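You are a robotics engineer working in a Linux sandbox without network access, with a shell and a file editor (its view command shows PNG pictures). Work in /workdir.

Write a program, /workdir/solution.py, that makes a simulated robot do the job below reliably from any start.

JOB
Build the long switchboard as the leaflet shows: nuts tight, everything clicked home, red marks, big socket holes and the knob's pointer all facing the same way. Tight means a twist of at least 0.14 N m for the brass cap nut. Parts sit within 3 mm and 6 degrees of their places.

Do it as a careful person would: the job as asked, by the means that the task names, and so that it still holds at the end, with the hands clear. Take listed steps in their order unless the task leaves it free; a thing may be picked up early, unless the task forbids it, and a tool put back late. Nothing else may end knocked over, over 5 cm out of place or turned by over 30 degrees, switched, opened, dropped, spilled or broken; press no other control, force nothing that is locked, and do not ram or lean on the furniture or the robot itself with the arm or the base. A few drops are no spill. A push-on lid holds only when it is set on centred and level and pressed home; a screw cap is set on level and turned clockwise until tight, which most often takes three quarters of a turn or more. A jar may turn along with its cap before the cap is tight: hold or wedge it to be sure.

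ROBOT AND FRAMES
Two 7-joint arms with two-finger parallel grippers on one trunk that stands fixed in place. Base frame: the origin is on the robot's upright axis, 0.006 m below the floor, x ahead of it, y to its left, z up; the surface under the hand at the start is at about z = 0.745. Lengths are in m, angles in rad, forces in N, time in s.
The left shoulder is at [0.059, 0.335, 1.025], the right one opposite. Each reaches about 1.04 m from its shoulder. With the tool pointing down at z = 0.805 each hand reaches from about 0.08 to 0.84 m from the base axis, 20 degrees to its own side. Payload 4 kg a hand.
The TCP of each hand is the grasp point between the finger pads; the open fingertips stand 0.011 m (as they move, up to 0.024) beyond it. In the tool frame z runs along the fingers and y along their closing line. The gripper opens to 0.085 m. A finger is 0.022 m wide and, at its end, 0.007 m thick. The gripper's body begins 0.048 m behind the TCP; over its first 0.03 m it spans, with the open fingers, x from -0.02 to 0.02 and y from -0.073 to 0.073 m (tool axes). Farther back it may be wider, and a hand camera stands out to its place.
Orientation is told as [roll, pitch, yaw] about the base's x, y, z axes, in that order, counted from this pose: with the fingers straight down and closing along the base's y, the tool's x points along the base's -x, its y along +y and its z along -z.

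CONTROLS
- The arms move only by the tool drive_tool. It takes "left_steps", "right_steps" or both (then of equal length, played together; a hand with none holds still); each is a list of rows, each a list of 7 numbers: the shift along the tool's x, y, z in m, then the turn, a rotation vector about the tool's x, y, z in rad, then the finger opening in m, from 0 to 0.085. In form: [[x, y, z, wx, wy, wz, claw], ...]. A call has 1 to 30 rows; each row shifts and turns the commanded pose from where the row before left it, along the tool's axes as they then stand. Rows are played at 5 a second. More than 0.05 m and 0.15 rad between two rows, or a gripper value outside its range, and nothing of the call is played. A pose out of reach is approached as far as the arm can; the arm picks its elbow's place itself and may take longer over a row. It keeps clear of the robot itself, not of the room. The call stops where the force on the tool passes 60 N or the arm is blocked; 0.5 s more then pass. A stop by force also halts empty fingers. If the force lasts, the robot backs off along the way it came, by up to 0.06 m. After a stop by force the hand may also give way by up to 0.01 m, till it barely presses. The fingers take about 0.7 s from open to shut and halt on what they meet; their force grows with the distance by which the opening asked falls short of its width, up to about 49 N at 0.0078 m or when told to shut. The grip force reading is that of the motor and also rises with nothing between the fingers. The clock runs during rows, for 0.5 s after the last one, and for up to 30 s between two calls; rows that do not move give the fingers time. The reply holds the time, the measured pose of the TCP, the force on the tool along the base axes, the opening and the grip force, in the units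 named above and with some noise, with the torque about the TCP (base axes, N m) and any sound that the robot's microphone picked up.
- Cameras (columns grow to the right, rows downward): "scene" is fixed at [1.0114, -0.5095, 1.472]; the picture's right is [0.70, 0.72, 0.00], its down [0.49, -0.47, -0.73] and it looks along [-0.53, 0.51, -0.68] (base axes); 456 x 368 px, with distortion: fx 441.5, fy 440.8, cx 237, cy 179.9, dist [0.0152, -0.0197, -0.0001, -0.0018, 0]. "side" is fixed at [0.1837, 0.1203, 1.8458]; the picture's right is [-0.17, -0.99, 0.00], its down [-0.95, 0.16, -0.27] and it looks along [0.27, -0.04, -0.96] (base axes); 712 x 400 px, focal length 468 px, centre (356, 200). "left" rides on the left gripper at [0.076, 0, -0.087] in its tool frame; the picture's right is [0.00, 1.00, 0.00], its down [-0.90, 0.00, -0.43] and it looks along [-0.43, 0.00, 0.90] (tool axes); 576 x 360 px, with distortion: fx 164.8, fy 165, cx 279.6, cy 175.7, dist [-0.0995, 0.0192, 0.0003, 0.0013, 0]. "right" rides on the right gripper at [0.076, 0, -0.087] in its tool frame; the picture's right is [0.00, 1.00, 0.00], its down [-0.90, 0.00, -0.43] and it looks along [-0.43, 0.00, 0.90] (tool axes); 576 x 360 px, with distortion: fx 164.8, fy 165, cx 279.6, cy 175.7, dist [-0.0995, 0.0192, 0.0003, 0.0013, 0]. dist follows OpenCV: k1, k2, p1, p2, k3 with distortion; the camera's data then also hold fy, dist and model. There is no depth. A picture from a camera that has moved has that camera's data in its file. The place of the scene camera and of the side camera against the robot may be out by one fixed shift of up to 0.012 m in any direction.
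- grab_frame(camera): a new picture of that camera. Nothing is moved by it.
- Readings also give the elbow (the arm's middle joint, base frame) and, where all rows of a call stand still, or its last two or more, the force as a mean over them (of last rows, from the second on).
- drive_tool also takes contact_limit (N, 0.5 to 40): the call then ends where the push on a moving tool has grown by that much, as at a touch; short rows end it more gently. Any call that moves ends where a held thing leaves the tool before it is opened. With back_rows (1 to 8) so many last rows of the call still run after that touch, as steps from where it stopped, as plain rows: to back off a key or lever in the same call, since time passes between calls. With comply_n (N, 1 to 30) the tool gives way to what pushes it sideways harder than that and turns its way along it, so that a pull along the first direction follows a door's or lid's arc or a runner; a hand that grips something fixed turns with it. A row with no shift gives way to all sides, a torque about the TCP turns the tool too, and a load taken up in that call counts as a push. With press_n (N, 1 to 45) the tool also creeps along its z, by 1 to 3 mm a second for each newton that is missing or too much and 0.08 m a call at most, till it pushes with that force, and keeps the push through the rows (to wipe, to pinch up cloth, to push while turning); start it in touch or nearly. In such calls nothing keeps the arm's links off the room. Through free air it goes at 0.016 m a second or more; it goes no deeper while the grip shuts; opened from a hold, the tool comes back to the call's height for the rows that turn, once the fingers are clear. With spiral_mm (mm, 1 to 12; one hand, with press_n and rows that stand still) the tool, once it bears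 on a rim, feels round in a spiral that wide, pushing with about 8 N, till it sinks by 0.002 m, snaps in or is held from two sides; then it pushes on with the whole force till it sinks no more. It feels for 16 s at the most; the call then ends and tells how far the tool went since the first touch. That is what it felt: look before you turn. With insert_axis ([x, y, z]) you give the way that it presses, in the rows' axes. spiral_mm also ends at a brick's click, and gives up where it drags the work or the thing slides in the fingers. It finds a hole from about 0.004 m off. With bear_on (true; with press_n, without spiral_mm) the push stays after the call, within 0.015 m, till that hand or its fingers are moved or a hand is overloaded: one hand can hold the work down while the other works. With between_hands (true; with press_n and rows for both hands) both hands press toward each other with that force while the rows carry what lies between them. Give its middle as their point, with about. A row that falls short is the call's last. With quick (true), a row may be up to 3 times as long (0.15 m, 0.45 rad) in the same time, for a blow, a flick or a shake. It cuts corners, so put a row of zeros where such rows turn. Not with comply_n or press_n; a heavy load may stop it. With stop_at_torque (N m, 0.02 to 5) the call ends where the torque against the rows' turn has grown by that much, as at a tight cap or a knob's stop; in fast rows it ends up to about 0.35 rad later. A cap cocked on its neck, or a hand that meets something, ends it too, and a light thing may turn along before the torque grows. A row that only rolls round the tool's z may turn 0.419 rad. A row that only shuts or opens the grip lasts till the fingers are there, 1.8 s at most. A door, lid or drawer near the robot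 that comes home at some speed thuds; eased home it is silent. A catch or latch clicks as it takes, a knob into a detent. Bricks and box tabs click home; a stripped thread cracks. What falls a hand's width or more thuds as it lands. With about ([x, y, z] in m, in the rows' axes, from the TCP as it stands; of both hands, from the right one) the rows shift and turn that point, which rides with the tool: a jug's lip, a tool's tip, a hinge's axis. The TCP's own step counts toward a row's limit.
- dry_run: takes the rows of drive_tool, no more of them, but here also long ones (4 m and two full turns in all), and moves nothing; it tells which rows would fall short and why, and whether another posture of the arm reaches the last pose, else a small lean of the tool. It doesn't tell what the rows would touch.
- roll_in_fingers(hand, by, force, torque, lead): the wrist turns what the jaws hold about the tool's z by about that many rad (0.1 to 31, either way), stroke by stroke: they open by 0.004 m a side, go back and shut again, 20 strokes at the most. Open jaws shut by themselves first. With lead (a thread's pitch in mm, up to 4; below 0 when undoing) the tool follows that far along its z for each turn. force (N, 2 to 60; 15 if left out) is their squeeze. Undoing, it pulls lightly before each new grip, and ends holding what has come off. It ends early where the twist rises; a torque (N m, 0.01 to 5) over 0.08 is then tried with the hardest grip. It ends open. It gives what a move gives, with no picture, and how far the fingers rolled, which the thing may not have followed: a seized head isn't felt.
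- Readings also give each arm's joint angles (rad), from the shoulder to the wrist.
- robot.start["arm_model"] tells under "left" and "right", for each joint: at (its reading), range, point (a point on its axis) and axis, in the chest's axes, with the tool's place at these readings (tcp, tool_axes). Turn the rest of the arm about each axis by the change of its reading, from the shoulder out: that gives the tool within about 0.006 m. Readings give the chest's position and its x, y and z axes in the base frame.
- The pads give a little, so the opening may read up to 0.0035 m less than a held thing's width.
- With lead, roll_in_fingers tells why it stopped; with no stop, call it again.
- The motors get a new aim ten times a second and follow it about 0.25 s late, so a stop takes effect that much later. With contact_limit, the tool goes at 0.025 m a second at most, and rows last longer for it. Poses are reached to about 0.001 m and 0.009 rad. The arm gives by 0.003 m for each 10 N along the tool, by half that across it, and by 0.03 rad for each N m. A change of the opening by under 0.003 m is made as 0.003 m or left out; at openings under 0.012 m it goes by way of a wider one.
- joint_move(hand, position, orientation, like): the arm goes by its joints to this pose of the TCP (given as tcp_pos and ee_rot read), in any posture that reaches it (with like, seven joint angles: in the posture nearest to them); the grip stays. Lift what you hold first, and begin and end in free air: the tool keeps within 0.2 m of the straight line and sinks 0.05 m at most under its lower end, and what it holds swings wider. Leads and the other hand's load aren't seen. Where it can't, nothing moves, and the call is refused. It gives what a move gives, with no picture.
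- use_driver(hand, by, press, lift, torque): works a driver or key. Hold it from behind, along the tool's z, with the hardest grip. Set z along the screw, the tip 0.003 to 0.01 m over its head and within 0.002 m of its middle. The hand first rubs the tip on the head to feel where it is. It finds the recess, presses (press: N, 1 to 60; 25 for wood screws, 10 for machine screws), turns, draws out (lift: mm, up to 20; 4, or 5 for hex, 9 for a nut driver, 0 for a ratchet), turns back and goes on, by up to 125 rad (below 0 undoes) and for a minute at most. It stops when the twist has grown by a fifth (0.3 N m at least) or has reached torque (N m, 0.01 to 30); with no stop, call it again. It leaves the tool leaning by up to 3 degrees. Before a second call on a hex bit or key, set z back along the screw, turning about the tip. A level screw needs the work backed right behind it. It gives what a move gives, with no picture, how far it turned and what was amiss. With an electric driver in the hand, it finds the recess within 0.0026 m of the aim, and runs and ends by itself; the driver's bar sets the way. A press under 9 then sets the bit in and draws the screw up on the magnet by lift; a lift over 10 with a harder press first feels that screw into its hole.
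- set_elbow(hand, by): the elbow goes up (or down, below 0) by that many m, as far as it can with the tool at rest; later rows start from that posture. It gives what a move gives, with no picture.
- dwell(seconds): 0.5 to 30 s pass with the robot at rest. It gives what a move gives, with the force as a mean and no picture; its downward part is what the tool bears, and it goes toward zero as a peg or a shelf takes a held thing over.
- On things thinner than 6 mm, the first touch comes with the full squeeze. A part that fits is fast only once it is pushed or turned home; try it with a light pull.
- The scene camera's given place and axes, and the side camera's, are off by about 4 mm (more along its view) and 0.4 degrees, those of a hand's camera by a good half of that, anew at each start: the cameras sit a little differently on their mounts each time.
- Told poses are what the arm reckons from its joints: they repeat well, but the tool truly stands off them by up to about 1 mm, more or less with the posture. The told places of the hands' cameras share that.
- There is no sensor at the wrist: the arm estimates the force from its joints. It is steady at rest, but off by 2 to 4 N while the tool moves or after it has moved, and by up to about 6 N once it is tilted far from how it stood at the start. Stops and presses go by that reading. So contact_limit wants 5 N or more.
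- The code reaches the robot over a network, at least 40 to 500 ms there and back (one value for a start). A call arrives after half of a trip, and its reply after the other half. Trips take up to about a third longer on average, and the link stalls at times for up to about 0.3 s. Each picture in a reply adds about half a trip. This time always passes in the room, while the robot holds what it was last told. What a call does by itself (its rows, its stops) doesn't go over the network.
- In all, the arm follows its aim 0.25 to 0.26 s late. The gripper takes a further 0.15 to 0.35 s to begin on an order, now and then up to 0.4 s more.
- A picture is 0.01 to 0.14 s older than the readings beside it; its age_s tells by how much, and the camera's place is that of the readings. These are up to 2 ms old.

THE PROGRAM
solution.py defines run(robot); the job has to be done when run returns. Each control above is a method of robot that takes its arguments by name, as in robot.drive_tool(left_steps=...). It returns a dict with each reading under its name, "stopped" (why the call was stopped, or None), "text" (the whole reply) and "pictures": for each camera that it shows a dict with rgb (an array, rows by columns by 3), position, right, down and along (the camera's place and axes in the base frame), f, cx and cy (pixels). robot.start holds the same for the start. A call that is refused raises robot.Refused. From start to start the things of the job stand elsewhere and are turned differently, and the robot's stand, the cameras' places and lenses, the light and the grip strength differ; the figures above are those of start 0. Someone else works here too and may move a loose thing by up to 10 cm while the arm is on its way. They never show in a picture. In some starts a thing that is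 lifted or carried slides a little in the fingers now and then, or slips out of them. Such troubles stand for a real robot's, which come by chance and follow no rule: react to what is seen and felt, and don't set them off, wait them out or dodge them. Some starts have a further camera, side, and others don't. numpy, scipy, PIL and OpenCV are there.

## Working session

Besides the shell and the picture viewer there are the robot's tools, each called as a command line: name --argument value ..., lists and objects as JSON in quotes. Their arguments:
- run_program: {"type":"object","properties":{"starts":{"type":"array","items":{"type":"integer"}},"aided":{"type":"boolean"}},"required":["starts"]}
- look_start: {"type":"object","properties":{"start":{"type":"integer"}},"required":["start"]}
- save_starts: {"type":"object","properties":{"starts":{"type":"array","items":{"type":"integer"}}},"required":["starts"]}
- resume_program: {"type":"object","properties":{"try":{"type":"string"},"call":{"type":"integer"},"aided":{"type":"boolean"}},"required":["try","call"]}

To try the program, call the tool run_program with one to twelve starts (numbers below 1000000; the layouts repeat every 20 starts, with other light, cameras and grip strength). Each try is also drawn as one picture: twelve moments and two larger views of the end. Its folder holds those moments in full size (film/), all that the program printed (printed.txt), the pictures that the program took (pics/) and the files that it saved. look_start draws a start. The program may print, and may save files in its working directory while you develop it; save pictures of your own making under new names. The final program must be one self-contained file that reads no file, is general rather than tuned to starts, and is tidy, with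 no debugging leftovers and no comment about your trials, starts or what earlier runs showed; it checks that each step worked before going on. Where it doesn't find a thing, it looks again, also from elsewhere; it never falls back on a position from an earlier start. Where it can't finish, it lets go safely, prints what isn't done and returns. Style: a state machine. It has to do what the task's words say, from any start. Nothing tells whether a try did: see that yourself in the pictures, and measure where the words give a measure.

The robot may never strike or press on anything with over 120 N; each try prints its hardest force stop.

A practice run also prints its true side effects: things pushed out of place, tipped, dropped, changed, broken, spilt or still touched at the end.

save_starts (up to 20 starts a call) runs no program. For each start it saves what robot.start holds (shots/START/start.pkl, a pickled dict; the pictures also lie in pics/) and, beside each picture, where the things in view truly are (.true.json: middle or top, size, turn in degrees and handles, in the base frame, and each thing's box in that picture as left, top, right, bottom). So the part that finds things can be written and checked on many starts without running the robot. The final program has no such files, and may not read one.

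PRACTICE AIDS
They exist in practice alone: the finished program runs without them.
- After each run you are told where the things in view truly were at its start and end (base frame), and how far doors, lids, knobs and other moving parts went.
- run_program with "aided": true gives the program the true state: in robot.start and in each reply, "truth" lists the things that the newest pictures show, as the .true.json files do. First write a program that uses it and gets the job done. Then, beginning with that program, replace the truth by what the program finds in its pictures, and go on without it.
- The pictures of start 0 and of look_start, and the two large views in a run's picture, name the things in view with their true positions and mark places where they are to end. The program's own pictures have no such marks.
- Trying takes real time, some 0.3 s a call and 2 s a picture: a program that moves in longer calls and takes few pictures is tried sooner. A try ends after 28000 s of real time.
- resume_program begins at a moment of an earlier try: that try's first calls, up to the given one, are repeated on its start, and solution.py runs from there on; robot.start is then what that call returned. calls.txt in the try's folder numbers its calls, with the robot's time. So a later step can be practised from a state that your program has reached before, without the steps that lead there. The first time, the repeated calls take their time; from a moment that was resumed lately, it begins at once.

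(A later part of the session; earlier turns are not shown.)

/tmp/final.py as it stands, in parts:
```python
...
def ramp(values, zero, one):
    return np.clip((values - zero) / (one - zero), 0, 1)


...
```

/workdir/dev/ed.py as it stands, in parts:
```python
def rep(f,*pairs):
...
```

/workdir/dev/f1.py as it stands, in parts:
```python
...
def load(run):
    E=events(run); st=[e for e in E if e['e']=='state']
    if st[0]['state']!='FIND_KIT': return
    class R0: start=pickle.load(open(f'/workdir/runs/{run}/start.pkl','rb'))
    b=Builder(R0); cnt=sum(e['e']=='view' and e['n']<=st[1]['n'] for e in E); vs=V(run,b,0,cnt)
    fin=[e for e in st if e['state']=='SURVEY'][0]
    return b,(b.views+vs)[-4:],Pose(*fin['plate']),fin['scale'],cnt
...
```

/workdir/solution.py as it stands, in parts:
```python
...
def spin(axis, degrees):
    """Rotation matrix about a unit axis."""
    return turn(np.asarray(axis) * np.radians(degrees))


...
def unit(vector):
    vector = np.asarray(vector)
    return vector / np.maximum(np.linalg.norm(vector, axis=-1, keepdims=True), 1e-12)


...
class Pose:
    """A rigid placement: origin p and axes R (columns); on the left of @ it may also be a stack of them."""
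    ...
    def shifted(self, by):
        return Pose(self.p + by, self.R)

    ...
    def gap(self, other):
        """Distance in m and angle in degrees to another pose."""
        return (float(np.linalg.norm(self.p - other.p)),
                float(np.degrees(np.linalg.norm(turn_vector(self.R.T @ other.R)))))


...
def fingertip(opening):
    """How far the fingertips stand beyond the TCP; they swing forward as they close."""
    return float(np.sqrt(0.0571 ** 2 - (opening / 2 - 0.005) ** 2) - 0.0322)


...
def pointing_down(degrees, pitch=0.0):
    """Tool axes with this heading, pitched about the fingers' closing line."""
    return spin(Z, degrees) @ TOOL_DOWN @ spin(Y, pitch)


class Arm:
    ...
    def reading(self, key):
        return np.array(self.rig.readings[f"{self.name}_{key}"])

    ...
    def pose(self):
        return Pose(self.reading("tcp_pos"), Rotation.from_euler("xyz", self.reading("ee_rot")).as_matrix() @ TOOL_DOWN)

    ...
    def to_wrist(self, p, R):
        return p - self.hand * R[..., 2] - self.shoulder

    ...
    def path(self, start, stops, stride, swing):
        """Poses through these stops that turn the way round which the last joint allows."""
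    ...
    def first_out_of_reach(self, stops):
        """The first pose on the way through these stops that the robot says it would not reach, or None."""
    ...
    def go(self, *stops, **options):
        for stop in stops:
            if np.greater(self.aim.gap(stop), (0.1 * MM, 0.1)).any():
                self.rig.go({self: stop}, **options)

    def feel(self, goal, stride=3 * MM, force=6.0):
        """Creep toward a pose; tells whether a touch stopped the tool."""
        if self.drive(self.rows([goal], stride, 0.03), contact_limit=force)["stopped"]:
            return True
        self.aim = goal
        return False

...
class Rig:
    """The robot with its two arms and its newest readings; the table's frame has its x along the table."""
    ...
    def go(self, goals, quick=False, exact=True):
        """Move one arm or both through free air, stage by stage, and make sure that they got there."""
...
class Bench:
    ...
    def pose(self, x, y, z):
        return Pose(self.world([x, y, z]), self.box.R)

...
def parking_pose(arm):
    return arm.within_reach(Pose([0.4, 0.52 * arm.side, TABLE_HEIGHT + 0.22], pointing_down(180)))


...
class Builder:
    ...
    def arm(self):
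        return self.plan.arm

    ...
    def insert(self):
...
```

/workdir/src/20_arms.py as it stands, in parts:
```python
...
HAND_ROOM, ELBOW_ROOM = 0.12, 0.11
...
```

```bash
cd /workdir && cat > dev/q1.py <<'E'
import sys; sys.dont_write_bytecode=True; sys.path.insert(0,'/workdir')
import json,pickle,glob,numpy as np,os
import solution as S
ss=[int(x) for x in sys.argv[1:]] or sorted(map(int,os.listdir('/workdir/shots')),key=lambda s:(s%20,s))
for s in ss:
    st=pickle.load(open(f'/workdir/shots/{s}/start.pkl','rb'))
    th={}
    for f in glob.glob(f'/workdir/shots/{s}/pics/*.true.json'):
        j=json.load(open(f)); j=j if isinstance(j,list) else j.get('things',j)
        for t in j: th[t['name']]=t
    class R: start=st
    rig=S.Rig(R)
    p=th.get('long cover plate')
    if not p: continue
    k=p['size'][0]/.354
    plate=S.Pose(np.array(p['centre'])+[0,0,.0015],S.spin(S.Z,p['yaw']))
    box=plate@S.Pose(-S.PLATE_ON_BATTENS*1e-3*k)
    out=[]
    for a in rig.arms:
        seat=box(np.array([-a.side*163,0,3+13.7])*1e-3*k)
        tcp=seat+S.Z*(S.fingertip(.0185)-.0075)
        out.append([np.linalg.norm(a.to_wrist(tcp+S.Z*h,S.TOOL_DOWN)) for h in (0,.025,.05)])
    print(s,p['centre'],round(k,3),p['yaw'],np.round(rig.arms[1].shoulder,3),np.round(out,4).tolist())
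E
python dev/q1.py | awk '{print}' | cut -c1-170
```

```text
0 [0.468, 0.011, 0.772] 0.994 -85.0 [ 0.06  -0.335  1.025] [[0.5397, 0.5458, 0.553], [0.5782, 0.5839, 0.5906]]
1 [0.44, 0.041, 0.768] 0.963 -85.0 [ 0.06  -0.335  1.025] [[0.5035, 0.5098, 0.5172], [0.5613, 0.567, 0.5736]]
2 [0.442, -0.035, 0.77] 1.014 -86.0 [ 0.057 -0.334  1.025] [[0.534, 0.5401, 0.5473], [0.5404, 0.5465, 0.5536]]
62 [0.442, -0.035, 0.77] 1.014 -86.0 [ 0.058 -0.335  1.025] [[0.536, 0.5421, 0.5493], [0.5395, 0.5456, 0.5527]]
3 [0.393, 0.05, 0.771] 0.949 -88.0 [ 0.06  -0.335  1.025] [[0.4622, 0.4692, 0.4774], [0.5145, 0.5207, 0.5281]]
4 [0.455, 0.02, 0.767] 0.966 -94.0 [ 0.059 -0.335  1.025] [[0.5504, 0.5561, 0.5629], [0.5391, 0.545, 0.5519]]
5 [0.465, 0.073, 0.775] 0.955 -89.0 [ 0.06  -0.335  1.025] [[0.5329, 0.5391, 0.5465], [0.5854, 0.591, 0.5977]]
6 [0.48, 0.078, 0.771] 0.966 -95.0 [ 0.062 -0.335  1.025] [[0.5662, 0.5719, 0.5786], [0.5788, 0.5844, 0.591]]
7 [0.516, 0.003, 0.768] 0.997 -84.0 [ 0.059 -0.335  1.025] [[0.5836, 0.5891, 0.5956], [0.6233, 0.6284, 0.6345]]
8 [0.614, -0.009, 0.763] 0.963 -83.0 [ 0.057 -0.334  1.025] [[0.674, 0.6785, 0.6839], [0.714, 0.7183, 0.7234]]
28 [0.614, -0.009, 0.763] 0.963 -83.0 [ 0.06  -0.335  1.025] [[0.6736, 0.6782, 0.6836], [0.7115, 0.7158, 0.7209]]
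48 [0.614, -0.009, 0.763] 0.963 -83.0 [ 0.059 -0.335  1.025] [[0.6748, 0.6793, 0.6847], [0.7121, 0.7164, 0.7215]]
68 [0.614, -0.009, 0.763] 0.963 -83.0 [ 0.058 -0.335  1.025] [[0.6747, 0.6792, 0.6846], [0.7127, 0.7169, 0.722]]
88 [0.614, -0.009, 0.763] 0.963 -83.0 [ 0.057 -0.334  1.025] [[0.6739, 0.6784, 0.6838], [0.7137, 0.718, 0.7231]]
108 [0.614, -0.009, 0.763] 0.963 -83.0 [ 0.058 -0.335  1.025] [[0.6734, 0.6779, 0.6833], [0.7129, 0.7172, 0.7223]]
128 [0.614, -0.009, 0.763] 0.963 -83.0 [ 0.057 -0.334  1.025] [[0.6742, 0.6787, 0.6841], [0.7138, 0.718, 0.7231]]
148 [0.614, -0.009, 0.763] 0.963 -83.0 [ 0.059 -0.335  1.025] [[0.6734, 0.6779, 0.6833], [0.7121, 0.7163, 0.7214]]
168 [0.614, -0.009, 0.763] 0.963 -83.0 [ 0.06  -0.335  1.025] [[0.6757, 0.6802, 0.6856], [0.7115, 0.7158, 0.7209]]
188 [0.614, -0.009, 0.763] 0.963 -83.0 [ 0.057 -0.334  1.025] [[0.6739, 0.6784, 0.6838], [0.7141, 0.7183, 0.7235]]
9 [0.371, 0.102, 0.763] 1.006 -85.0 [ 0.062 -0.335  1.025] [[0.4303, 0.4375, 0.4459], [0.5299, 0.5357, 0.5427]]
10 [0.609, 0.005, 0.761] 0.98 -84.0 [ 0.058 -0.335  1.025] [[0.6715, 0.676, 0.6814], [0.71, 0.7142, 0.7193]]
30 [0.609, 0.005, 0.761] 0.98 -84.0 [ 0.059 -0.335  1.025] [[0.6698, 0.6743, 0.6797], [0.7095, 0.7137, 0.7188]]
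50 [0.609, 0.005, 0.761] 0.98 -84.0 [ 0.06  -0.335  1.025] [[0.6691, 0.6736, 0.679], [0.7081, 0.7124, 0.7175]]
70 [0.609, 0.005, 0.761] 0.98 -84.0 [ 0.058 -0.335  1.025] [[0.6687, 0.6732, 0.6786], [0.7098, 0.714, 0.7191]]
90 [0.609, 0.005, 0.761] 0.98 -84.0 [ 0.058 -0.335  1.025] [[0.6703, 0.6748, 0.6801], [0.7105, 0.7147, 0.7198]]
110 [0.609, 0.005, 0.761] 0.98 -84.0 [ 0.058 -0.335  1.025] [[0.6702, 0.6747, 0.6801], [0.71, 0.7143, 0.7193]]
130 [0.609, 0.005, 0.761] 0.98 -84.0 [ 0.059 -0.335  1.025] [[0.6686, 0.6731, 0.6785], [0.709, 0.7133, 0.7184]]
150 [0.609, 0.005, 0.761] 0.98 -84.0 [ 0.058 -0.335  1.025] [[0.6687, 0.6732, 0.6786], [0.7097, 0.7139, 0.719]]
11 [0.579, 0.08, 0.767] 0.977 -86.0 [ 0.061 -0.335  1.025] [[0.634, 0.639, 0.6449], [0.6986, 0.7032, 0.7085]]
12 [0.448, 0.068, 0.775] 0.972 -91.0 [ 0.061 -0.335  1.025] [[0.5272, 0.5335, 0.5409], [0.5614, 0.5673, 0.5743]]
13 [0.468, -0.116, 0.775] 0.96 -97.0 [ 0.056 -0.333  1.025] [[0.6272, 0.6325, 0.6387], [0.5149, 0.5214, 0.5289]]
14 [0.357, 0.071, 0.763] 0.963 -86.0 [ 0.062 -0.335  1.025] [[0.4157, 0.423, 0.4316], [0.4973, 0.5034, 0.5107]]
15 [0.483, -0.044, 0.763] 1.014 -93.0 [ 0.056 -0.334  1.025] [[0.5965, 0.6017, 0.6079], [0.5542, 0.5597, 0.5664]]
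16 [0.394, -0.015, 0.772] 0.952 -92.0 [ 0.058 -0.335  1.025] [[0.5014, 0.5079, 0.5155], [0.4791, 0.4859, 0.4938]]
17 [0.468, -0.098, 0.77] 0.966 -94.0 [ 0.057 -0.334  1.025] [[0.608, 0.6133, 0.6196], [0.5243, 0.5305, 0.5377]]
18 [0.371, -0.024, 0.766] 0.952 -89.0 [ 0.057 -0.334  1.025] [[0.4736, 0.4801, 0.4878], [0.4635, 0.4702, 0.478]]
19 [0.481, -0.033, 0.769] 0.989 -86.0 [ 0.059 -0.335  1.025] [[0.57, 0.5756, 0.5823], [0.5735, 0.5791, 0.5857]]
```

```bash
cd /workdir
grep -v -E "drive_tool$|grab_frame$|dry_run$|set_elbow$" runs/038_start88/calls.txt | head -20; sed -n 75,135p runs/038_start88/calls.txt | tr '\n' ';'; echo; ls runs/038_start88/pics | grep png | sed -n 35,60p | tr '\n' ' '
cat src/*.py > solution.py; cat >> solution.py <<'E'


def run(robot):
    rig = Rig(robot); arm = rig.arms[1]
    rig.go({rig.arms[0]: parking_pose(rig.arms[0])}, quick=True)
    R = pointing_down(195)
    d = unit([0.68, 0.183, 0])
    for reach in (0.70, 0.715, 0.722, 0.726, 0.729, 0.731, 0.733, 0.7345):
        z = 0.88; h = z + arm.hand - arm.shoulder[2]
        p = arm.shoulder + d * np.sqrt(reach ** 2 - h ** 2); p[2] = z
        g = Pose(p, R)
        dr = arm.first_out_of_reach([g])
        t0 = rig.readings["time_s"]
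        try: arm.go(g)
        except Setback as e: print(e)
        print(reach, bool(dr), np.round((arm.pose.p - p) * 1000, 1), round(arm.pose.gap(g)[1], 2), np.round(arm.reading("joint angles"), 2), arm.reading("ft_force"), round(rig.readings["time_s"] - t0, 1))
        f = arm.feel(g.shifted(-Z * 0.02)); print('   feel', f, np.round((arm.pose.p - p) * 1000, 1), arm.reading("ft_force"))
E
```

```text
284 517.6 s roll_in_fingers
287 591.3 s roll_in_fingers
290 646.5 s roll_in_fingers
75 128.6 s drive_tool;76 130.1 s drive_tool;77 130.4 s grab_frame;78 132.0 s drive_tool;79 132.3 s grab_frame;80 132.9 s dry_run;81 134.1 s drive_tool;82 135.5 s drive_tool;83 139.5 s drive_tool;84 140.8 s drive_tool;85 143.8 s drive_tool;86 145.0 s drive_tool;87 147.3 s drive_tool;88 148.9 s drive_tool;89 150.3 s drive_tool;90 151.5 s drive_tool;91 152.7 s drive_tool;92 152.9 s grab_frame;93 154.7 s drive_tool;94 155.9 s drive_tool;95 158.1 s drive_tool;96 159.9 s drive_tool;97 161.1 s drive_tool;98 165.0 s drive_tool;99 165.3 s grab_frame;100 167.0 s drive_tool;101 167.3 s grab_frame;102 169.1 s drive_tool;103 170.4 s drive_tool;104 172.1 s drive_tool;105 172.4 s grab_frame;106 174.1 s drive_tool;107 174.4 s grab_frame;108 175.8 s drive_tool;109 180.0 s drive_tool;110 182.2 s set_elbow;111 183.6 s drive_tool;112 187.6 s drive_tool;113 187.9 s grab_frame;114 189.4 s drive_tool;115 189.7 s grab_frame;116 200.0 s drive_tool;117 201.2 s drive_tool;118 202.4 s drive_tool;119 205.6 s drive_tool;120 207.3 s drive_tool;121 211.8 s drive_tool;122 212.1 s grab_frame;123 212.6 s grab_frame;124 214.6 s drive_tool;125 214.8 s grab_frame;126 215.2 s grab_frame;127 217.2 s drive_tool;128 217.5 s grab_frame;129 217.9 s grab_frame;130 220.0 s drive_tool;131 220.3 s grab_frame;132 220.7 s grab_frame;133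 222.9 s drive_tool;134 223.2 s grab_frame;135 223.6 s grab_frame;
095_left.png 097_left.png 1008_right.png 1026_right.png 1029_right.png 1033_right.png 1036_right.png 1039_right.png 1043_right.png 1064_right.png 1067_right.png 1070_right.png 1092_left.png 1095_left.png 1097_left.png 1109_left.png 113_left.png 121_left.png 123_left.png 128_left.png 130_left.png 137_left.png 139_left.png 149_left.png 150_right.png 152_left.png 
```

run_program --starts '[88]' --aided true

```text
start 88: the program ran to its end; ended at 41 s after 28 calls; force stops 0; side effects: none; picture: runs/040_start88/film.png
truly, at the start (base frame, m): long cover plate middle [0.614, -0.009, 0.763], turned -83.0 degrees; brass cap nut middle [0.675, -0.379, 0.755], turned -179.0 degrees; brass cap nut middle [0.697, -0.324, 0.755], turned 43.0 degrees; clip-in socket middle [0.746, -0.218, 0.761], turned -83.0 degrees; clip-in socket middle [0.853, -0.356, 0.747], turned 60.0 degrees; clip-in switch middle [0.765, 0.315, 0.749], turned 96.0 degrees; clip-in switch middle [0.682, 0.324, 0.762], turned 97.0 degrees; clip-in switch middle [0.75, 0.237, 0.76], turned 137.0 degrees; clip-in switch middle [0.763, 0.386, 0.749], turned -177.0 degrees; clip-in switch middle [0.481, 0.417, 0.746], turned -100.0 degrees; fuse holder middle [0.499, 0.206, 0.747], turned -2.0 degrees; pilot lamp module middle [0.617, 0.298, 0.761], turned 25.0 degrees; fan speed module middle [0.763, -0.365, 0.767], turned -83.0 degrees; fuse carrier middle [0.708, -0.43, 0.744], turned -39.0 degrees; fan speed knob middle [0.591, -0.388, 0.756], turned -84.0 degrees; switchboard kit board middle [0.661, -0.003, 0.752], turned -83.0 degrees
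truly, at the end (base frame, m): long cover plate middle [0.614, -0.009, 0.763], turned -83.0 degrees; brass cap nut middle [0.675, -0.379, 0.755], turned -179.0 degrees; brass cap nut middle [0.697, -0.324, 0.755], turned 43.0 degrees; clip-in socket middle [0.746, -0.218, 0.761], turned -83.0 degrees; clip-in socket middle [0.853, -0.356, 0.747], turned 60.0 degrees; clip-in switch middle [0.765, 0.315, 0.749], turned 96.0 degrees; clip-in switch middle [0.682, 0.324, 0.762], turned 97.0 degrees; clip-in switch middle [0.75, 0.237, 0.76], turned 137.0 degrees; clip-in switch middle [0.763, 0.386, 0.749], turned -177.0 degrees; clip-in switch middle [0.481, 0.417, 0.746], turned -100.0 degrees; fuse holder middle [0.499, 0.206, 0.747], turned -2.0 degrees; pilot lamp module middle [0.617, 0.298, 0.761], turned 25.0 degrees; fan speed module middle [0.763, -0.365, 0.767], turned -83.0 degrees; fuse carrier middle [0.708, -0.43, 0.744], turned -39.0 degrees; fan speed knob middle [0.591, -0.388, 0.756], turned -84.0 degrees; long varnished back box middle [0.72, 0.003, 0.777], turned -83.0 degrees
0.7 False [ 0.8 -0.6 -0.2] 0.25 [ 0.11  1.1  -0.57  0.65  0.51  1.47 -0.18] [-2.2 -0.4 -0.6] 7.6
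   feel False [  0.1  -0.7 -20.7] [-0.9 -0.7  1.6]
0.715 False [ 0.4 -0.7 -0.2] 0.25 [ 0.14  1.16 -0.55  0.51  0.5   1.54 -0.14] [-1.7 -0.9 -0.3] 1.5
   feel False [  0.   -0.5 -19.8] [-1.3 -1.6  0.1]
0.722 False [-0.7 -0.2 -0.7] 0.12 [ 0.16  1.19 -0.54  0.43  0.5   1.58 -0.12] [-0.8  0.8  1. ] 2.7
   feel False [ -0.3   0.2 -20.3] [ 0.   0.3 -1.2]
0.726 False [-1.1  0.3  0.2] 0.12 [ 0.18  1.21 -0.53  0.38  0.49  1.6  -0.1 ] [ 0.5 -1.  -0.3] 1.5
   feel False [ -0.9   0.1 -20.9] [-2.1  0.3 -0.9]
0.729 False [-0.9  0.1 -0.3] 0.12 [ 0.19  1.23 -0.52  0.33  0.49  1.62 -0.09] [-1.4  2.5 -0.3] 1.6
   feel False [ -0.3  -0.4 -19.6] [-0.9  1.   0.6]
0.731 False [-1.3  0.7  0.1] 0.12 [ 0.2   1.24 -0.51  0.3   0.48  1.64 -0.08] [-2.1  0.7  0.2] 1.5
   feel False [ -0.7  -0.6 -20.5] [-3.3  1.2  0.2]
0.733 False [-0.8  0.4 -0.4] 0.12 [ 0.2   1.25 -0.5   0.26  0.48  1.66 -0.07] [-1.4  1.8 -0.9] 1.4
   feel False [ -0.4  -0.  -19.4] [-3.  -1.5 -0.6]
0.7345 False [-0.2  0.3  1.1] 0.01 [ 0.22  1.27 -0.49  0.21  0.47  1.69 -0.05] [-1.8 -1.  -0.6] 1.4
   feel False [ -0.7   0.1 -20.7] [-2.6 -1.3 -0.8]
```

```bash
cd /workdir && cat dev/ed.py && cd dev && python - <<'E'
from ed import rep
rep('20', "ACROSS_LIMIT = 0.27\n", "ACROSS_LIMIT = 0.27\nREACH_RESERVE = 0.015\n",
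 '''                + 6 * ramp(bend, 0.3, -0.2) + 6 * ramp(elbow_room, 0.2, ELBOW_ROOM))
        possible = ((spare > 0) &''',
 '''                + 6 * ramp(bend, 0.3, -0.2) + 6 * ramp(elbow_room, 0.2, ELBOW_ROOM) + 30 * (spare < 0))
        possible = ((spare > -REACH_RESERVE) &''')
E
cd .. && grep -n "strain(" src/*.py && cat dev/mk.sh dev/harness.py | head -120
```

```text
def rep(f,*pairs):
    f=__import__('glob').glob(f'/workdir/src/{f}*')[0] if '/' not in f else '/workdir/'+f
    s=open(f).read()
    for a,b in zip(pairs[::2],pairs[1::2]):
        if isinstance(a,tuple):
            assert s.count(a[0])==1,(f,a[0],s.count(a[0])); i=s.index(a[0]); j=len(s) if a[1] is None else s.index(a[1],i+1); s=s[:i]+b+s[j:]
        else:
            assert s.count(a)==1,(f,a,s.count(a)); s=s.replace(a,b)
    open(f,'w').write(s)
src/20_arms.py:95:    def strain(self, tools):
src/55_grasps.py:203:                    tables += [(np.float32(arm.strain(tools) + leaning), [fitting], holding, grazing)
src/60_skills.py:52:    costs = arm.strain(Pose(spot.p - 0.02 * axes[..., 2], axes)) + np.abs(np.tile(pitches, 2)) / 3
src/60_skills.py:63:    return axes[np.argmin(arm.strain(Pose(spot.p - 0.02 * axes[..., 2], axes)) + 8 * np.abs(axes[..., 0] @ outward))]
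cat /workdir/src/*.py /workdir/dev/harness.py > /workdir/solution.py; rm -f /tmp/stop_all; python -m pyflakes /workdir/solution.py 2>/dev/null | head; python -c "import ast;ast.parse(open('/workdir/solution.py').read())"


# ======================= dev harness =======================
import pickle as _pk, time as _tm, os as _os, traceback as _tb, json as _js, zlib as _zl
np.set_printoptions(precision=1,suppress=True,linewidth=250)
def log(*a): print(*a,file=open('log.txt','a'))
def six(P): return np.r_[P.p*1e3,np.degrees(turn_vector(P.R))]
def _ev(**k): _pk.dump(k,open('events.pkl','ab'))
def _pp(P): return None if P is None else (P.p,P.R)
def _part(p): return (p.kind,_pp(p.pose),p.score)
_NAMES={'clip-in socket':'socket','clip-in switch':'switch','brass cap nut':'nut','fan speed module':'fan','fuse carrier':'carrier','fuse holder':'holder','pilot lamp module':'lamp','fan speed knob':'knob','long cover plate':'plate'}
import sys as _sy, random as _rn
_CFG=_js.load(open('/workdir/dev/cfg.json')); _drops=[]
def _fault(s,kw):
    f=_sy._getframe(); names=[]
    while f: names.append(f.f_code.co_name); f=f.f_back
    if 'carry' not in names: return False
    b=s.b; key=b.arm.name+'_steps'; rows=kw[key]
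    if len(rows)<4 or _drops.count(b.job)>=1 or _rn.random()>=_CFG['drop'].get(b.job.kind,_CFG['drop'].get('any',0)): return False
    _drops.append(b.job); k=_rn.randrange(1,len(rows)); u=_rn.random(); kw[key]=rows[:k-1]+[[x*u for x in rows[k-1][:6]]+[0.0]]+[[0.0]*6+[min(b.arm.width+0.008,.085)]]*4+[[0.0]*7]*2
    return True
class _Spy:
    def __init__(s,robot): s.r=robot; s.n=0; s.start=robot.start; s.Refused=robot.Refused; s.truth=None; s.t=0; s.b=None; s.z=None
    def __getattr__(s,name):
        def f(**kw):
            s.n+=1
            drop=name=='drive_tool' and _fault(s,kw)
            try:
                r=getattr(s.r,name)(**kw)
                if drop: r['stopped']='the held thing left the tool (injected)'
            except s.Refused as e: log('   REFUSED',name,e); raise
            if name=='grab_frame': s.truth=r.get('truth'); s.pic=r['pictures'][kw['camera']]; return r
            if name=='dry_run':
                if 'fall short' in r['text']: log('   dry',r['text'][:260])
                return r
            s.t=r.get('time_s',s.t)
            for h in HANDS:
                rows=kw.get(h+'_steps')
                if rows or kw.get('hand')==h:
                    if s.z: s.h.append('%s%.1f'%('s'*('spiral_mm' in kw),(r[h+'_tcp_pos'][2]-s.z)*1e3))
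                    o={k:v for k,v in kw.items() if 'steps' not in k and v and k not in('hand','insert_axis')}
                    print(s.n,s.t,name[:5],h[0],len(rows or []),o or '',np.array(r[h+'_tcp_pos'])*1e3,np.degrees(r[h+'_ee_rot']),'w',r[h+'_grip_width'],'F',r[h+'_ft_force'],'q',r[h+'_joint angles'],'room %.2f'%s.b.rig.arms[HANDS.index(h)].room(np.array(r[h+'_elbow'])),r.get('heard') or '',(r['stopped'] or '')[:150],file=open('calls.log','a'))
            if r.get('heard'): log('   heard',r['heard'],kw.get('press_n'))
            if name=='roll_in_fingers': log('   roll %.0f'%r.get('fingers rolled',0),(r['stopped'] or '')[:170])
            return r
        return f
_look=Arm.look
def _look2(a):
    v=_look(a); s=a.rig.robot; s.tool=v.tool
    _ev(e='view',n=s.n,hand=a.name,pic={k:x for k,x in s.pic.items() if k!='rgb'},opening=v.opening,mount=_pp(a.camera.mount),truth=s.truth); return v
Arm.look=_look2
_touch=touch
def touch(*a,**k):
    h=_touch(*a,**k); log('   touch %.1f'%(h*1e3)); return h
_pt=pointer_turn
def pointer_turn(views,knob):
    d=_pt(views,knob); T={t['name']:t for t in _S.truth or []}; k=T.get('fan speed knob'); p=T.get('long cover plate'); f=T.get('fan speed module')
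    log('   pointer',d and round(d,1),k and p and f and 'true %d dz %.0f'%(k['yaw']-p['yaw'],(k['centre'][2]-f['centre'][2])*1e3)); return d
_tk=take
def take(arm,plan):
    h=_tk(arm,plan)
    if plan.part.kind=='knob' and plan.fits and _CFG.get('knob'): h=h@Pose(R=spin(Z,_rn.choice([-1,1])*_rn.choice(_CFG['knob'])))
    return h
_tw=twist
def twist(arm,seat,*a):
    _tw(arm,seat,*a)
    if _CFG.get('repress'): log('   repress clicked',press_home(arm,seat,SHUT,centring_axes,.18))
_si=slide_in
def slide_in(a,tool,*r):
    log('   hold',_vs(Part(_S.b.plan.part.shape,_S.tool@_S.b.hold))); _S.z=tool.p[2]; _S.h=[]
    try: _si(a,tool,*r)
    finally: log('   in',*_S.h); _S.z=None
def _vs(part):
    T=[t for t in _S.truth or [] if t['name'] in _NAMES]
    if not T: return ''
    c=part.shape.corners; c=part.pose((c.min(0)+c.max(0))/2); t=min(T,key=lambda t:np.linalg.norm(t['centre']-c))
    yaw=np.degrees(wrapped(np.arctan2(part.pose.R[1,0],part.pose.R[0,0])-np.radians(t['yaw'])))
    return '<%s%s yaw%.0f tilt%d>'%('' if _NAMES[t['name']]==part.kind else 'IS '+t['name'],(c-t['centre'])*1e3,yaw,t['tilt'])
def _desc(pl,b):
    g=pl.grasp; h=[h for h in pl.part.shape.handles if h.width==g.width][0]; o=g.tool.R.T@(g.tool.p-h.centre)*1e3+[0,0,fingertip(g.width)*1e3]
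    return '%s t%.0f sc%.0f %s %s c%.0f w%.0f gap%.0f off%.0f d%.0f th%.0f lean %.0f/%.0f%s'%(b.local(pl.part.centre).round(),pl.part.pose.tilt,pl.part.score,pl.arm.name[0],'FIT' if pl.fits else 'set',pl.cost,g.width*1e3,(g.opening-g.width)*500,o[0],o[2],180-g.tool.tilt,180-pl.pick.tilt,180-pl.place.tilt,'' if pl.fits else ' -> %s t%.0f'%(b.local(pl.goal.p)[:2].round(),pl.goal.tilt))
def _snap(b,state):
    d=dict(e='state',state=state.name,n=_S.n,t=_S.t,plate=_pp(b.plate),scale=b.scale,mounts=[_pp(a.camera.mount) for a in b.rig.arms],greys=[a.camera.grey for a in b.rig.arms],
           openings=[a.opening for a in b.rig.arms],jobs=[vars(j).copy() for j in b.jobs],hold=_pp(b.hold),surveys=b.surveys)
    if b.stock: d.update(box=_pp(b.bench.box),finds=[[_part(p) for p in f.values()] for f in b.stock.finds],fitted=[_part(p) for p in b.stock.fitted])
    if b.plan: g=b.plan.grasp; d['plan']=(b.rig.arms.index(b.arm),_part(b.plan.part),(_pp(g.tool),g.width,g.opening,g.cost),_pp(b.plan.goal),b.plan.fits,b.plan.cost)
    if b.surveys and not _os.path.exists('maps.npz'): np.savez_compressed('maps.npz',h=b.bench.height,s=b.bench.surface,c=b.stock.cables)
    _ev(**d)
def events(run):
    out=[]
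    with open(f'/workdir/runs/{run}/events.pkl','rb') as f:
        while f.peek(1): out.append(_pk.load(f))
    return out
def restore(b,run,d):
    b.plate=Pose(*d['plate']); b.scale=d['scale']; b.jobs=[Job(**{k:v for k,v in j.items() if k in Job.__dataclass_fields__}) for j in d['jobs']]; b.surveys=d['surveys']; b.hold=d['hold'] and Pose(*d['hold'])
    for a,m,g,o in zip(b.rig.arms,d['mounts'],d['greys'],d['openings']): a.camera.mount=Pose(*m); a.camera.grey=g; a.opening=o
    if 'box' not in d: return
    b.bench=Bench(Pose(*d['box']),b.scale); b.rig.table=b.bench.box; b.stock=st=Stock(b.bench,[j.kind for j in leaflet()[1:]])
    if b.surveys: m=np.load(f'/workdir/runs/{run}/maps.npz'); b.bench.height,b.bench.surface,st.cables=m['h'],m['s'],m['c']
    if not b.jobs or b.job.kind!='plate': b.bench.mount_plate()
    mk=lambda p: Part(st.shapes[p[0]],Pose(*p[1]),p[2])
    st.finds=[{p[0]:mk(p) for p in f} for f in d['finds']]; [st.note_fitted(mk(p)) for p in d['fitted']]
    if 'plan' in d:
        i,p,g,goal,fits,c=d['plan']; part=([q for f in st.finds for q in f.values() if q.kind==p[0] and np.allclose(q.pose.p,p[1][0])]+[mk(p)])[0]
        b.plan=Plan(b.rig.arms[i],part,Grasp(Pose(*g[0]),*g[1:]),Pose(*goal),bool(fits),c)
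def run(robot):
    global _S
    _S=_Spy(robot); state=State.FIND_KIT; sn=int(_os.getcwd().split('start')[-1])
    try:
        if robot.start['time_s']>0:
            src=_js.load(open('/workdir/dev/resume.json'))[str(sn)]
            _S.start=_pk.load(open(f'/workdir/runs/{src}/start.pkl','rb')); b=Builder(_S); b.rig.call('dwell',seconds=0.5)
            d=min([e for e in events(src) if e['e']=='state'],key=lambda e:abs(e['t']-robot.start['time_s'])); restore(b,src,d); state=State[d['state']]
            b.job.setbacks=0
            for a in b.rig.arms: a.aim=a.pose
        else: b=Builder(_S)
        _rn.seed(sn); b.jobs=[j for j in b.jobs if j.kind not in _CFG.get('skip',[])]; _S.b=b; _pk.dump(_S.start,open('start.pkl','wb'))
        while state is not State.DONE and not _os.path.exists('/tmp/stop_all') and not _os.path.exists('stop') and not (b.jobs and b.job.kind==_CFG.get('until')):
            _snap(b,state); was=state; job=b.jobs and b.job; n=_S.n; f=getattr(b,state.name.lower())
```

```bash
cd /workdir && echo '{"drop":{}}' > dev/cfg.json && (cd dev; timeout 550 python mock.py 028_start8 | tail -8); sh dev/mk.sh
```

```text
nut at -163 mm, FASTEN: the fingers did not close on it
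nut at -163 mm, FASTEN: the fingers did not close on it
nut at -163 mm, FASTEN: the fingers did not close on it
nut at -163 mm, FASTEN: the fingers did not close on it
socket at -34 mm, FASTEN: it did not click home
switch at +22 mm, FASTEN: it did not click home
Not done: nut at +163 mm, nut at -163 mm.
robot s 1364.7999999999931 calls 1023 cpu 25.16398246
```

run_program --starts '[88,128,188,108,110]' --aided true

```text
start 88: the program ran to its end; ended at 2046 s after 988 calls; force stops 0; side effects: none; picture: runs/041_start88/film.png
truly, at the start (base frame, m): long cover plate middle [0.614, -0.009, 0.763], turned -83.0 degrees; brass cap nut middle [0.675, -0.379, 0.755], turned -179.0 degrees; brass cap nut middle [0.697, -0.324, 0.755], turned 43.0 degrees; clip-in socket middle [0.746, -0.218, 0.761], turned -83.0 degrees; clip-in socket middle [0.853, -0.356, 0.747], turned 60.0 degrees; clip-in switch middle [0.765, 0.315, 0.749], turned 96.0 degrees; clip-in switch middle [0.682, 0.324, 0.762], turned 97.0 degrees; clip-in switch middle [0.75, 0.237, 0.76], turned 137.0 degrees; clip-in switch middle [0.763, 0.386, 0.749], turned -177.0 degrees; clip-in switch middle [0.481, 0.417, 0.746], turned -100.0 degrees; fuse holder middle [0.499, 0.206, 0.747], turned -2.0 degrees; pilot lamp module middle [0.617, 0.298, 0.761], turned 25.0 degrees; fan speed module middle [0.763, -0.365, 0.767], turned -83.0 degrees; fuse carrier middle [0.708, -0.43, 0.744], turned -39.0 degrees; fan speed knob middle [0.591, -0.388, 0.756], turned -84.0 degrees; switchboard kit board middle [0.661, -0.003, 0.752], turned -83.0 degrees
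truly, at the end (base frame, m): long cover plate middle [0.721, 0.004, 0.794], turned -83.0 degrees; brass cap nut middle [0.739, -0.153, 0.802], turned -178.0 degrees; brass cap nut middle [0.702, 0.16, 0.802], turned 65.0 degrees; clip-in socket middle [0.717, 0.037, 0.79], turned -83.0 degrees; clip-in socket middle [0.727, -0.05, 0.79], turned -83.0 degrees; clip-in switch middle [0.713, 0.069, 0.791], turned -83.0 degrees; clip-in switch middle [0.711, 0.091, 0.791], turned -83.0 degrees; clip-in switch middle [0.721, 0.004, 0.791], turned -83.0 degrees; clip-in switch middle [0.723, -0.018, 0.791], turned -83.0 degrees; clip-in switch middle [0.731, -0.083, 0.791], turned -83.0 degrees; fuse holder middle [0.706, 0.134, 0.79], turned -84.0 degrees; pilot lamp module middle [0.708, 0.112, 0.791], turned -83.0 degrees; fan speed module middle [0.735, -0.115, 0.796], turned -83.0 degrees; fuse carrier middle [0.706, 0.134, 0.8], turned -84.0 degrees; fan speed knob middle [0.735, -0.115, 0.808], turned -85.0 degrees; yellow link plug middle [0.696, 0.575, 0.742], turned 138.0 degrees
plate at +0 mm, FASTEN: it does not lie flat on the box
plate at +0 mm, FASTEN: it does not lie flat on the box
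The switchboard is built.

start 128: the program ran to its end; ended at 1788 s after 949 calls; force stops 0; side effects: none; picture: runs/041_start128/film.png
truly, at the start (base frame, m): long cover plate middle [0.614, -0.009, 0.763], turned -83.0 degrees; brass cap nut middle [0.675, -0.379, 0.755], turned -179.0 degrees; brass cap nut middle [0.697, -0.324, 0.755], turned 43.0 degrees; clip-in socket middle [0.746, -0.218, 0.761], turned -83.0 degrees; clip-in socket middle [0.853, -0.356, 0.747], turned 60.0 degrees; clip-in switch middle [0.765, 0.315, 0.749], turned 96.0 degrees; clip-in switch middle [0.682, 0.324, 0.762], turned 97.0 degrees; clip-in switch middle [0.75, 0.237, 0.76], turned 137.0 degrees; clip-in switch middle [0.763, 0.386, 0.749], turned -177.0 degrees; clip-in switch middle [0.481, 0.417, 0.746], turned -100.0 degrees; fuse holder middle [0.499, 0.206, 0.747], turned -2.0 degrees; pilot lamp module middle [0.617, 0.298, 0.761], turned 25.0 degrees; fan speed module middle [0.763, -0.365, 0.767], turned -83.0 degrees; fuse carrier middle [0.708, -0.43, 0.744], turned -39.0 degrees; fan speed knob middle [0.591, -0.388, 0.756], turned -84.0 degrees; switchboard kit board middle [0.661, -0.003, 0.752], turned -83.0 degrees
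truly, at the end (base frame, m): long cover plate middle [0.721, 0.002, 0.794], turned -83.0 degrees; brass cap nut middle [0.738, -0.154, 0.802], turned 165.0 degrees; brass cap nut middle [0.702, 0.159, 0.802], turned 33.0 degrees; clip-in socket middle [0.717, 0.035, 0.79], turned -83.0 degrees; clip-in socket middle [0.727, -0.052, 0.79], turned -83.0 degrees; clip-in switch middle [0.721, 0.002, 0.791], turned -83.0 degrees; clip-in switch middle [0.71, 0.089, 0.791], turned -84.0 degrees; clip-in switch middle [0.723, -0.019, 0.791], turned -83.0 degrees; clip-in switch middle [0.713, 0.067, 0.791], turned -83.0 degrees; clip-in switch middle [0.731, -0.084, 0.791], turned -83.0 degrees; fuse holder middle [0.705, 0.132, 0.79], turned -83.0 degrees; pilot lamp module middle [0.708, 0.111, 0.791], turned 97.0 degrees; fan speed module middle [0.735, -0.117, 0.796], turned -83.0 degrees; fuse carrier middle [0.705, 0.132, 0.8], turned -83.0 degrees; fan speed knob middle [0.735, -0.117, 0.808], turned -84.0 degrees; yellow link plug middle [0.696, 0.575, 0.742], turned 138.0 degrees
The switchboard is built.

start 188: the program ran to its end; ended at 1775 s after 947 calls; force stops 0; side effects: none; picture: runs/041_start188/film.png
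truly, at the start (base frame, m): long cover plate middle [0.614, -0.009, 0.763], turned -83.0 degrees; brass cap nut middle [0.675, -0.379, 0.755], turned -179.0 degrees; brass cap nut middle [0.697, -0.324, 0.755], turned 43.0 degrees; clip-in socket middle [0.746, -0.218, 0.761], turned -83.0 degrees; clip-in socket middle [0.853, -0.356, 0.747], turned 60.0 degrees; clip-in switch middle [0.765, 0.315, 0.749], turned 96.0 degrees; clip-in switch middle [0.682, 0.324, 0.762], turned 97.0 degrees; clip-in switch middle [0.75, 0.237, 0.76], turned 137.0 degrees; clip-in switch middle [0.763, 0.386, 0.749], turned -177.0 degrees; clip-in switch middle [0.481, 0.417, 0.746], turned -100.0 degrees; fuse holder middle [0.499, 0.206, 0.747], turned -2.0 degrees; pilot lamp module middle [0.617, 0.298, 0.761], turned 25.0 degrees; fan speed module middle [0.763, -0.365, 0.767], turned -83.0 degrees; fuse carrier middle [0.708, -0.43, 0.744], turned -39.0 degrees; fan speed knob middle [0.591, -0.388, 0.756], turned -84.0 degrees; switchboard kit board middle [0.661, -0.003, 0.752], turned -83.0 degrees
truly, at the end (base frame, m): long cover plate middle [0.721, 0.005, 0.794], turned -83.0 degrees; brass cap nut middle [0.739, -0.152, 0.802], turned 161.0 degrees; brass cap nut middle [0.702, 0.161, 0.802], turned 69.0 degrees; clip-in socket middle [0.717, 0.037, 0.79], turned -83.0 degrees; clip-in socket middle [0.727, -0.049, 0.79], turned -84.0 degrees; clip-in switch middle [0.713, 0.07, 0.791], turned -83.0 degrees; clip-in switch middle [0.711, 0.092, 0.791], turned -83.0 degrees; clip-in switch middle [0.721, 0.005, 0.791], turned -83.0 degrees; clip-in switch middle [0.724, -0.017, 0.791], turned -83.0 degrees; clip-in switch middle [0.731, -0.082, 0.791],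 turned -83.0 degrees; fuse holder middle [0.706, 0.135, 0.79], turned -83.0 degrees; pilot lamp module middle [0.708, 0.113, 0.791], turned -83.0 degrees; fan speed module middle [0.735, -0.114, 0.796], turned -83.0 degrees; fuse carrier middle [0.706, 0.135, 0.8], turned -83.0 degrees; fan speed knob middle [0.735, -0.114, 0.808], turned -86.0 degrees; yellow link lead middle [0.77, 0.614, 0.739]
The switchboard is built.

start 108: the program ran to its end; ended at 1740 s after 931 calls; force stops 0; side effects: none; picture: runs/041_start108/film.png
truly, at the start (base frame, m): long cover plate middle [0.614, -0.009, 0.763], turned -83.0 degrees; brass cap nut middle [0.675, -0.379, 0.755], turned -179.0 degrees; brass cap nut middle [0.697, -0.324, 0.755], turned 43.0 degrees; clip-in socket middle [0.746, -0.218, 0.761], turned -83.0 degrees; clip-in socket middle [0.853, -0.356, 0.747], turned 60.0 degrees; clip-in switch middle [0.765, 0.315, 0.749], turned 96.0 degrees; clip-in switch middle [0.682, 0.324, 0.762], turned 97.0 degrees; clip-in switch middle [0.75, 0.237, 0.76], turned 137.0 degrees; clip-in switch middle [0.763, 0.386, 0.749], turned -177.0 degrees; clip-in switch middle [0.481, 0.417, 0.746], turned -100.0 degrees; fuse holder middle [0.499, 0.206, 0.747], turned -2.0 degrees; pilot lamp module middle [0.617, 0.298, 0.761], turned 25.0 degrees; fan speed module middle [0.763, -0.365, 0.767], turned -83.0 degrees; fuse carrier middle [0.708, -0.43, 0.744], turned -39.0 degrees; fan speed knob middle [0.591, -0.388, 0.756], turned -84.0 degrees; switchboard kit board middle [0.661, -0.003, 0.752], turned -83.0 degrees
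truly, at the end (base frame, m): long cover plate middle [0.714, 0.005, 0.794], turned -82.0 degrees; brass cap nut middle [0.735, -0.152, 0.802], turned 167.0 degrees; brass cap nut middle [0.694, 0.16, 0.802], turned 74.0 degrees; clip-in socket middle [0.709, 0.037, 0.79], turned -82.0 degrees; clip-in socket middle [0.721, -0.049, 0.79], turned -83.0 degrees; clip-in switch middle [0.717, -0.017, 0.791], turned -82.0 degrees; clip-in switch middle [0.714, 0.005, 0.791], turned -82.0 degrees; clip-in switch middle [0.702, 0.091, 0.791], turned -82.0 degrees; clip-in switch middle [0.705, 0.07, 0.791], turned -82.0 degrees; clip-in switch middle [0.725, -0.082, 0.791], turned -82.0 degrees; fuse holder middle [0.697, 0.134, 0.79], turned -82.0 degrees; pilot lamp module middle [0.699, 0.113, 0.791], turned 98.0 degrees; fan speed module middle [0.729, -0.114, 0.796], turned -83.0 degrees; fuse carrier middle [0.697, 0.134, 0.8], turned -82.0 degrees; fan speed knob middle [0.729, -0.114, 0.808], turned -82.0 degrees; yellow link plug middle [0.696, 0.575, 0.742], turned 138.0 degrees
switch at -90 mm, PICK: the fingers closed to 0 mm instead of 53 mm
The switchboard is built.

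start 110: the program ran to its end; ended at 2238 s after 1054 calls; force stops 0; side effects: none; picture: runs/041_start110/film.png
truly, at the start (base frame, m): long cover plate middle [0.609, 0.005, 0.761], turned -84.0 degrees; brass cap nut middle [0.614, -0.32, 0.753], turned -50.0 degrees; brass cap nut middle [0.543, -0.364, 0.741], turned -165.0 degrees; clip-in socket middle [0.739, -0.21, 0.758], turned -84.0 degrees; clip-in socket middle [0.841, -0.346, 0.745], turned 35.0 degrees; clip-in switch middle [0.772, 0.363, 0.754], turned 95.0 degrees; clip-in switch middle [0.683, 0.364, 0.759], turned 99.0 degrees; clip-in switch middle [0.775, 0.225, 0.746], turned -158.0 degrees; clip-in switch middle [0.692, 0.271, 0.759], turned -105.0 degrees; clip-in switch middle [0.581, 0.327, 0.759], turned -41.0 degrees; fuse holder middle [0.671, 0.472, 0.745], turned -11.0 degrees; pilot lamp module middle [0.754, 0.445, 0.746], turned 76.0 degrees; fan speed module middle [0.753, -0.36, 0.764], turned -84.0 degrees; fuse carrier middle [0.515, -0.009, 0.741], turned 158.0 degrees; fan speed knob middle [0.653, -0.399, 0.754], turned 71.0 degrees; switchboard kit board middle [0.657, 0.009, 0.749], turned -84.0 degrees
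truly, at the end (base frame, m): long cover plate middle [0.716, 0.016, 0.792], turned -84.0 degrees; brass cap nut middle [0.732, -0.144, 0.8], turned -112.0 degrees; brass cap nut middle [0.701, 0.174, 0.8], turned 37.0 degrees; clip-in socket middle [0.713, 0.049, 0.788], turned -84.0 degrees; clip-in socket middle [0.721, -0.04, 0.788], turned -84.0 degrees; clip-in switch middle [0.725, -0.073, 0.789], turned -84.0 degrees; clip-in switch middle [0.707, 0.104, 0.789], turned -84.0 degrees; clip-in switch middle [0.709, 0.082, 0.789], turned -83.0 degrees; clip-in switch middle [0.718, -0.006, 0.789], turned -84.0 degrees; clip-in switch middle [0.716, 0.016, 0.789], turned -84.0 degrees; fuse holder middle [0.703, 0.148, 0.788], turned -85.0 degrees; pilot lamp module middle [0.705, 0.126, 0.789], turned 96.0 degrees; fan speed module middle [0.728, -0.106, 0.794], turned -84.0 degrees; fuse carrier middle [0.703, 0.148, 0.798], turned -85.0 degrees; fan speed knob middle [0.728, -0.106, 0.807], turned -83.0 degrees; yellow link plug middle [0.673, 0.569, 0.739], turned 137.0 degrees
lamp at -112 mm, PICK: the fingers closed to 0 mm instead of 54 mm
The switchboard is built.
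```

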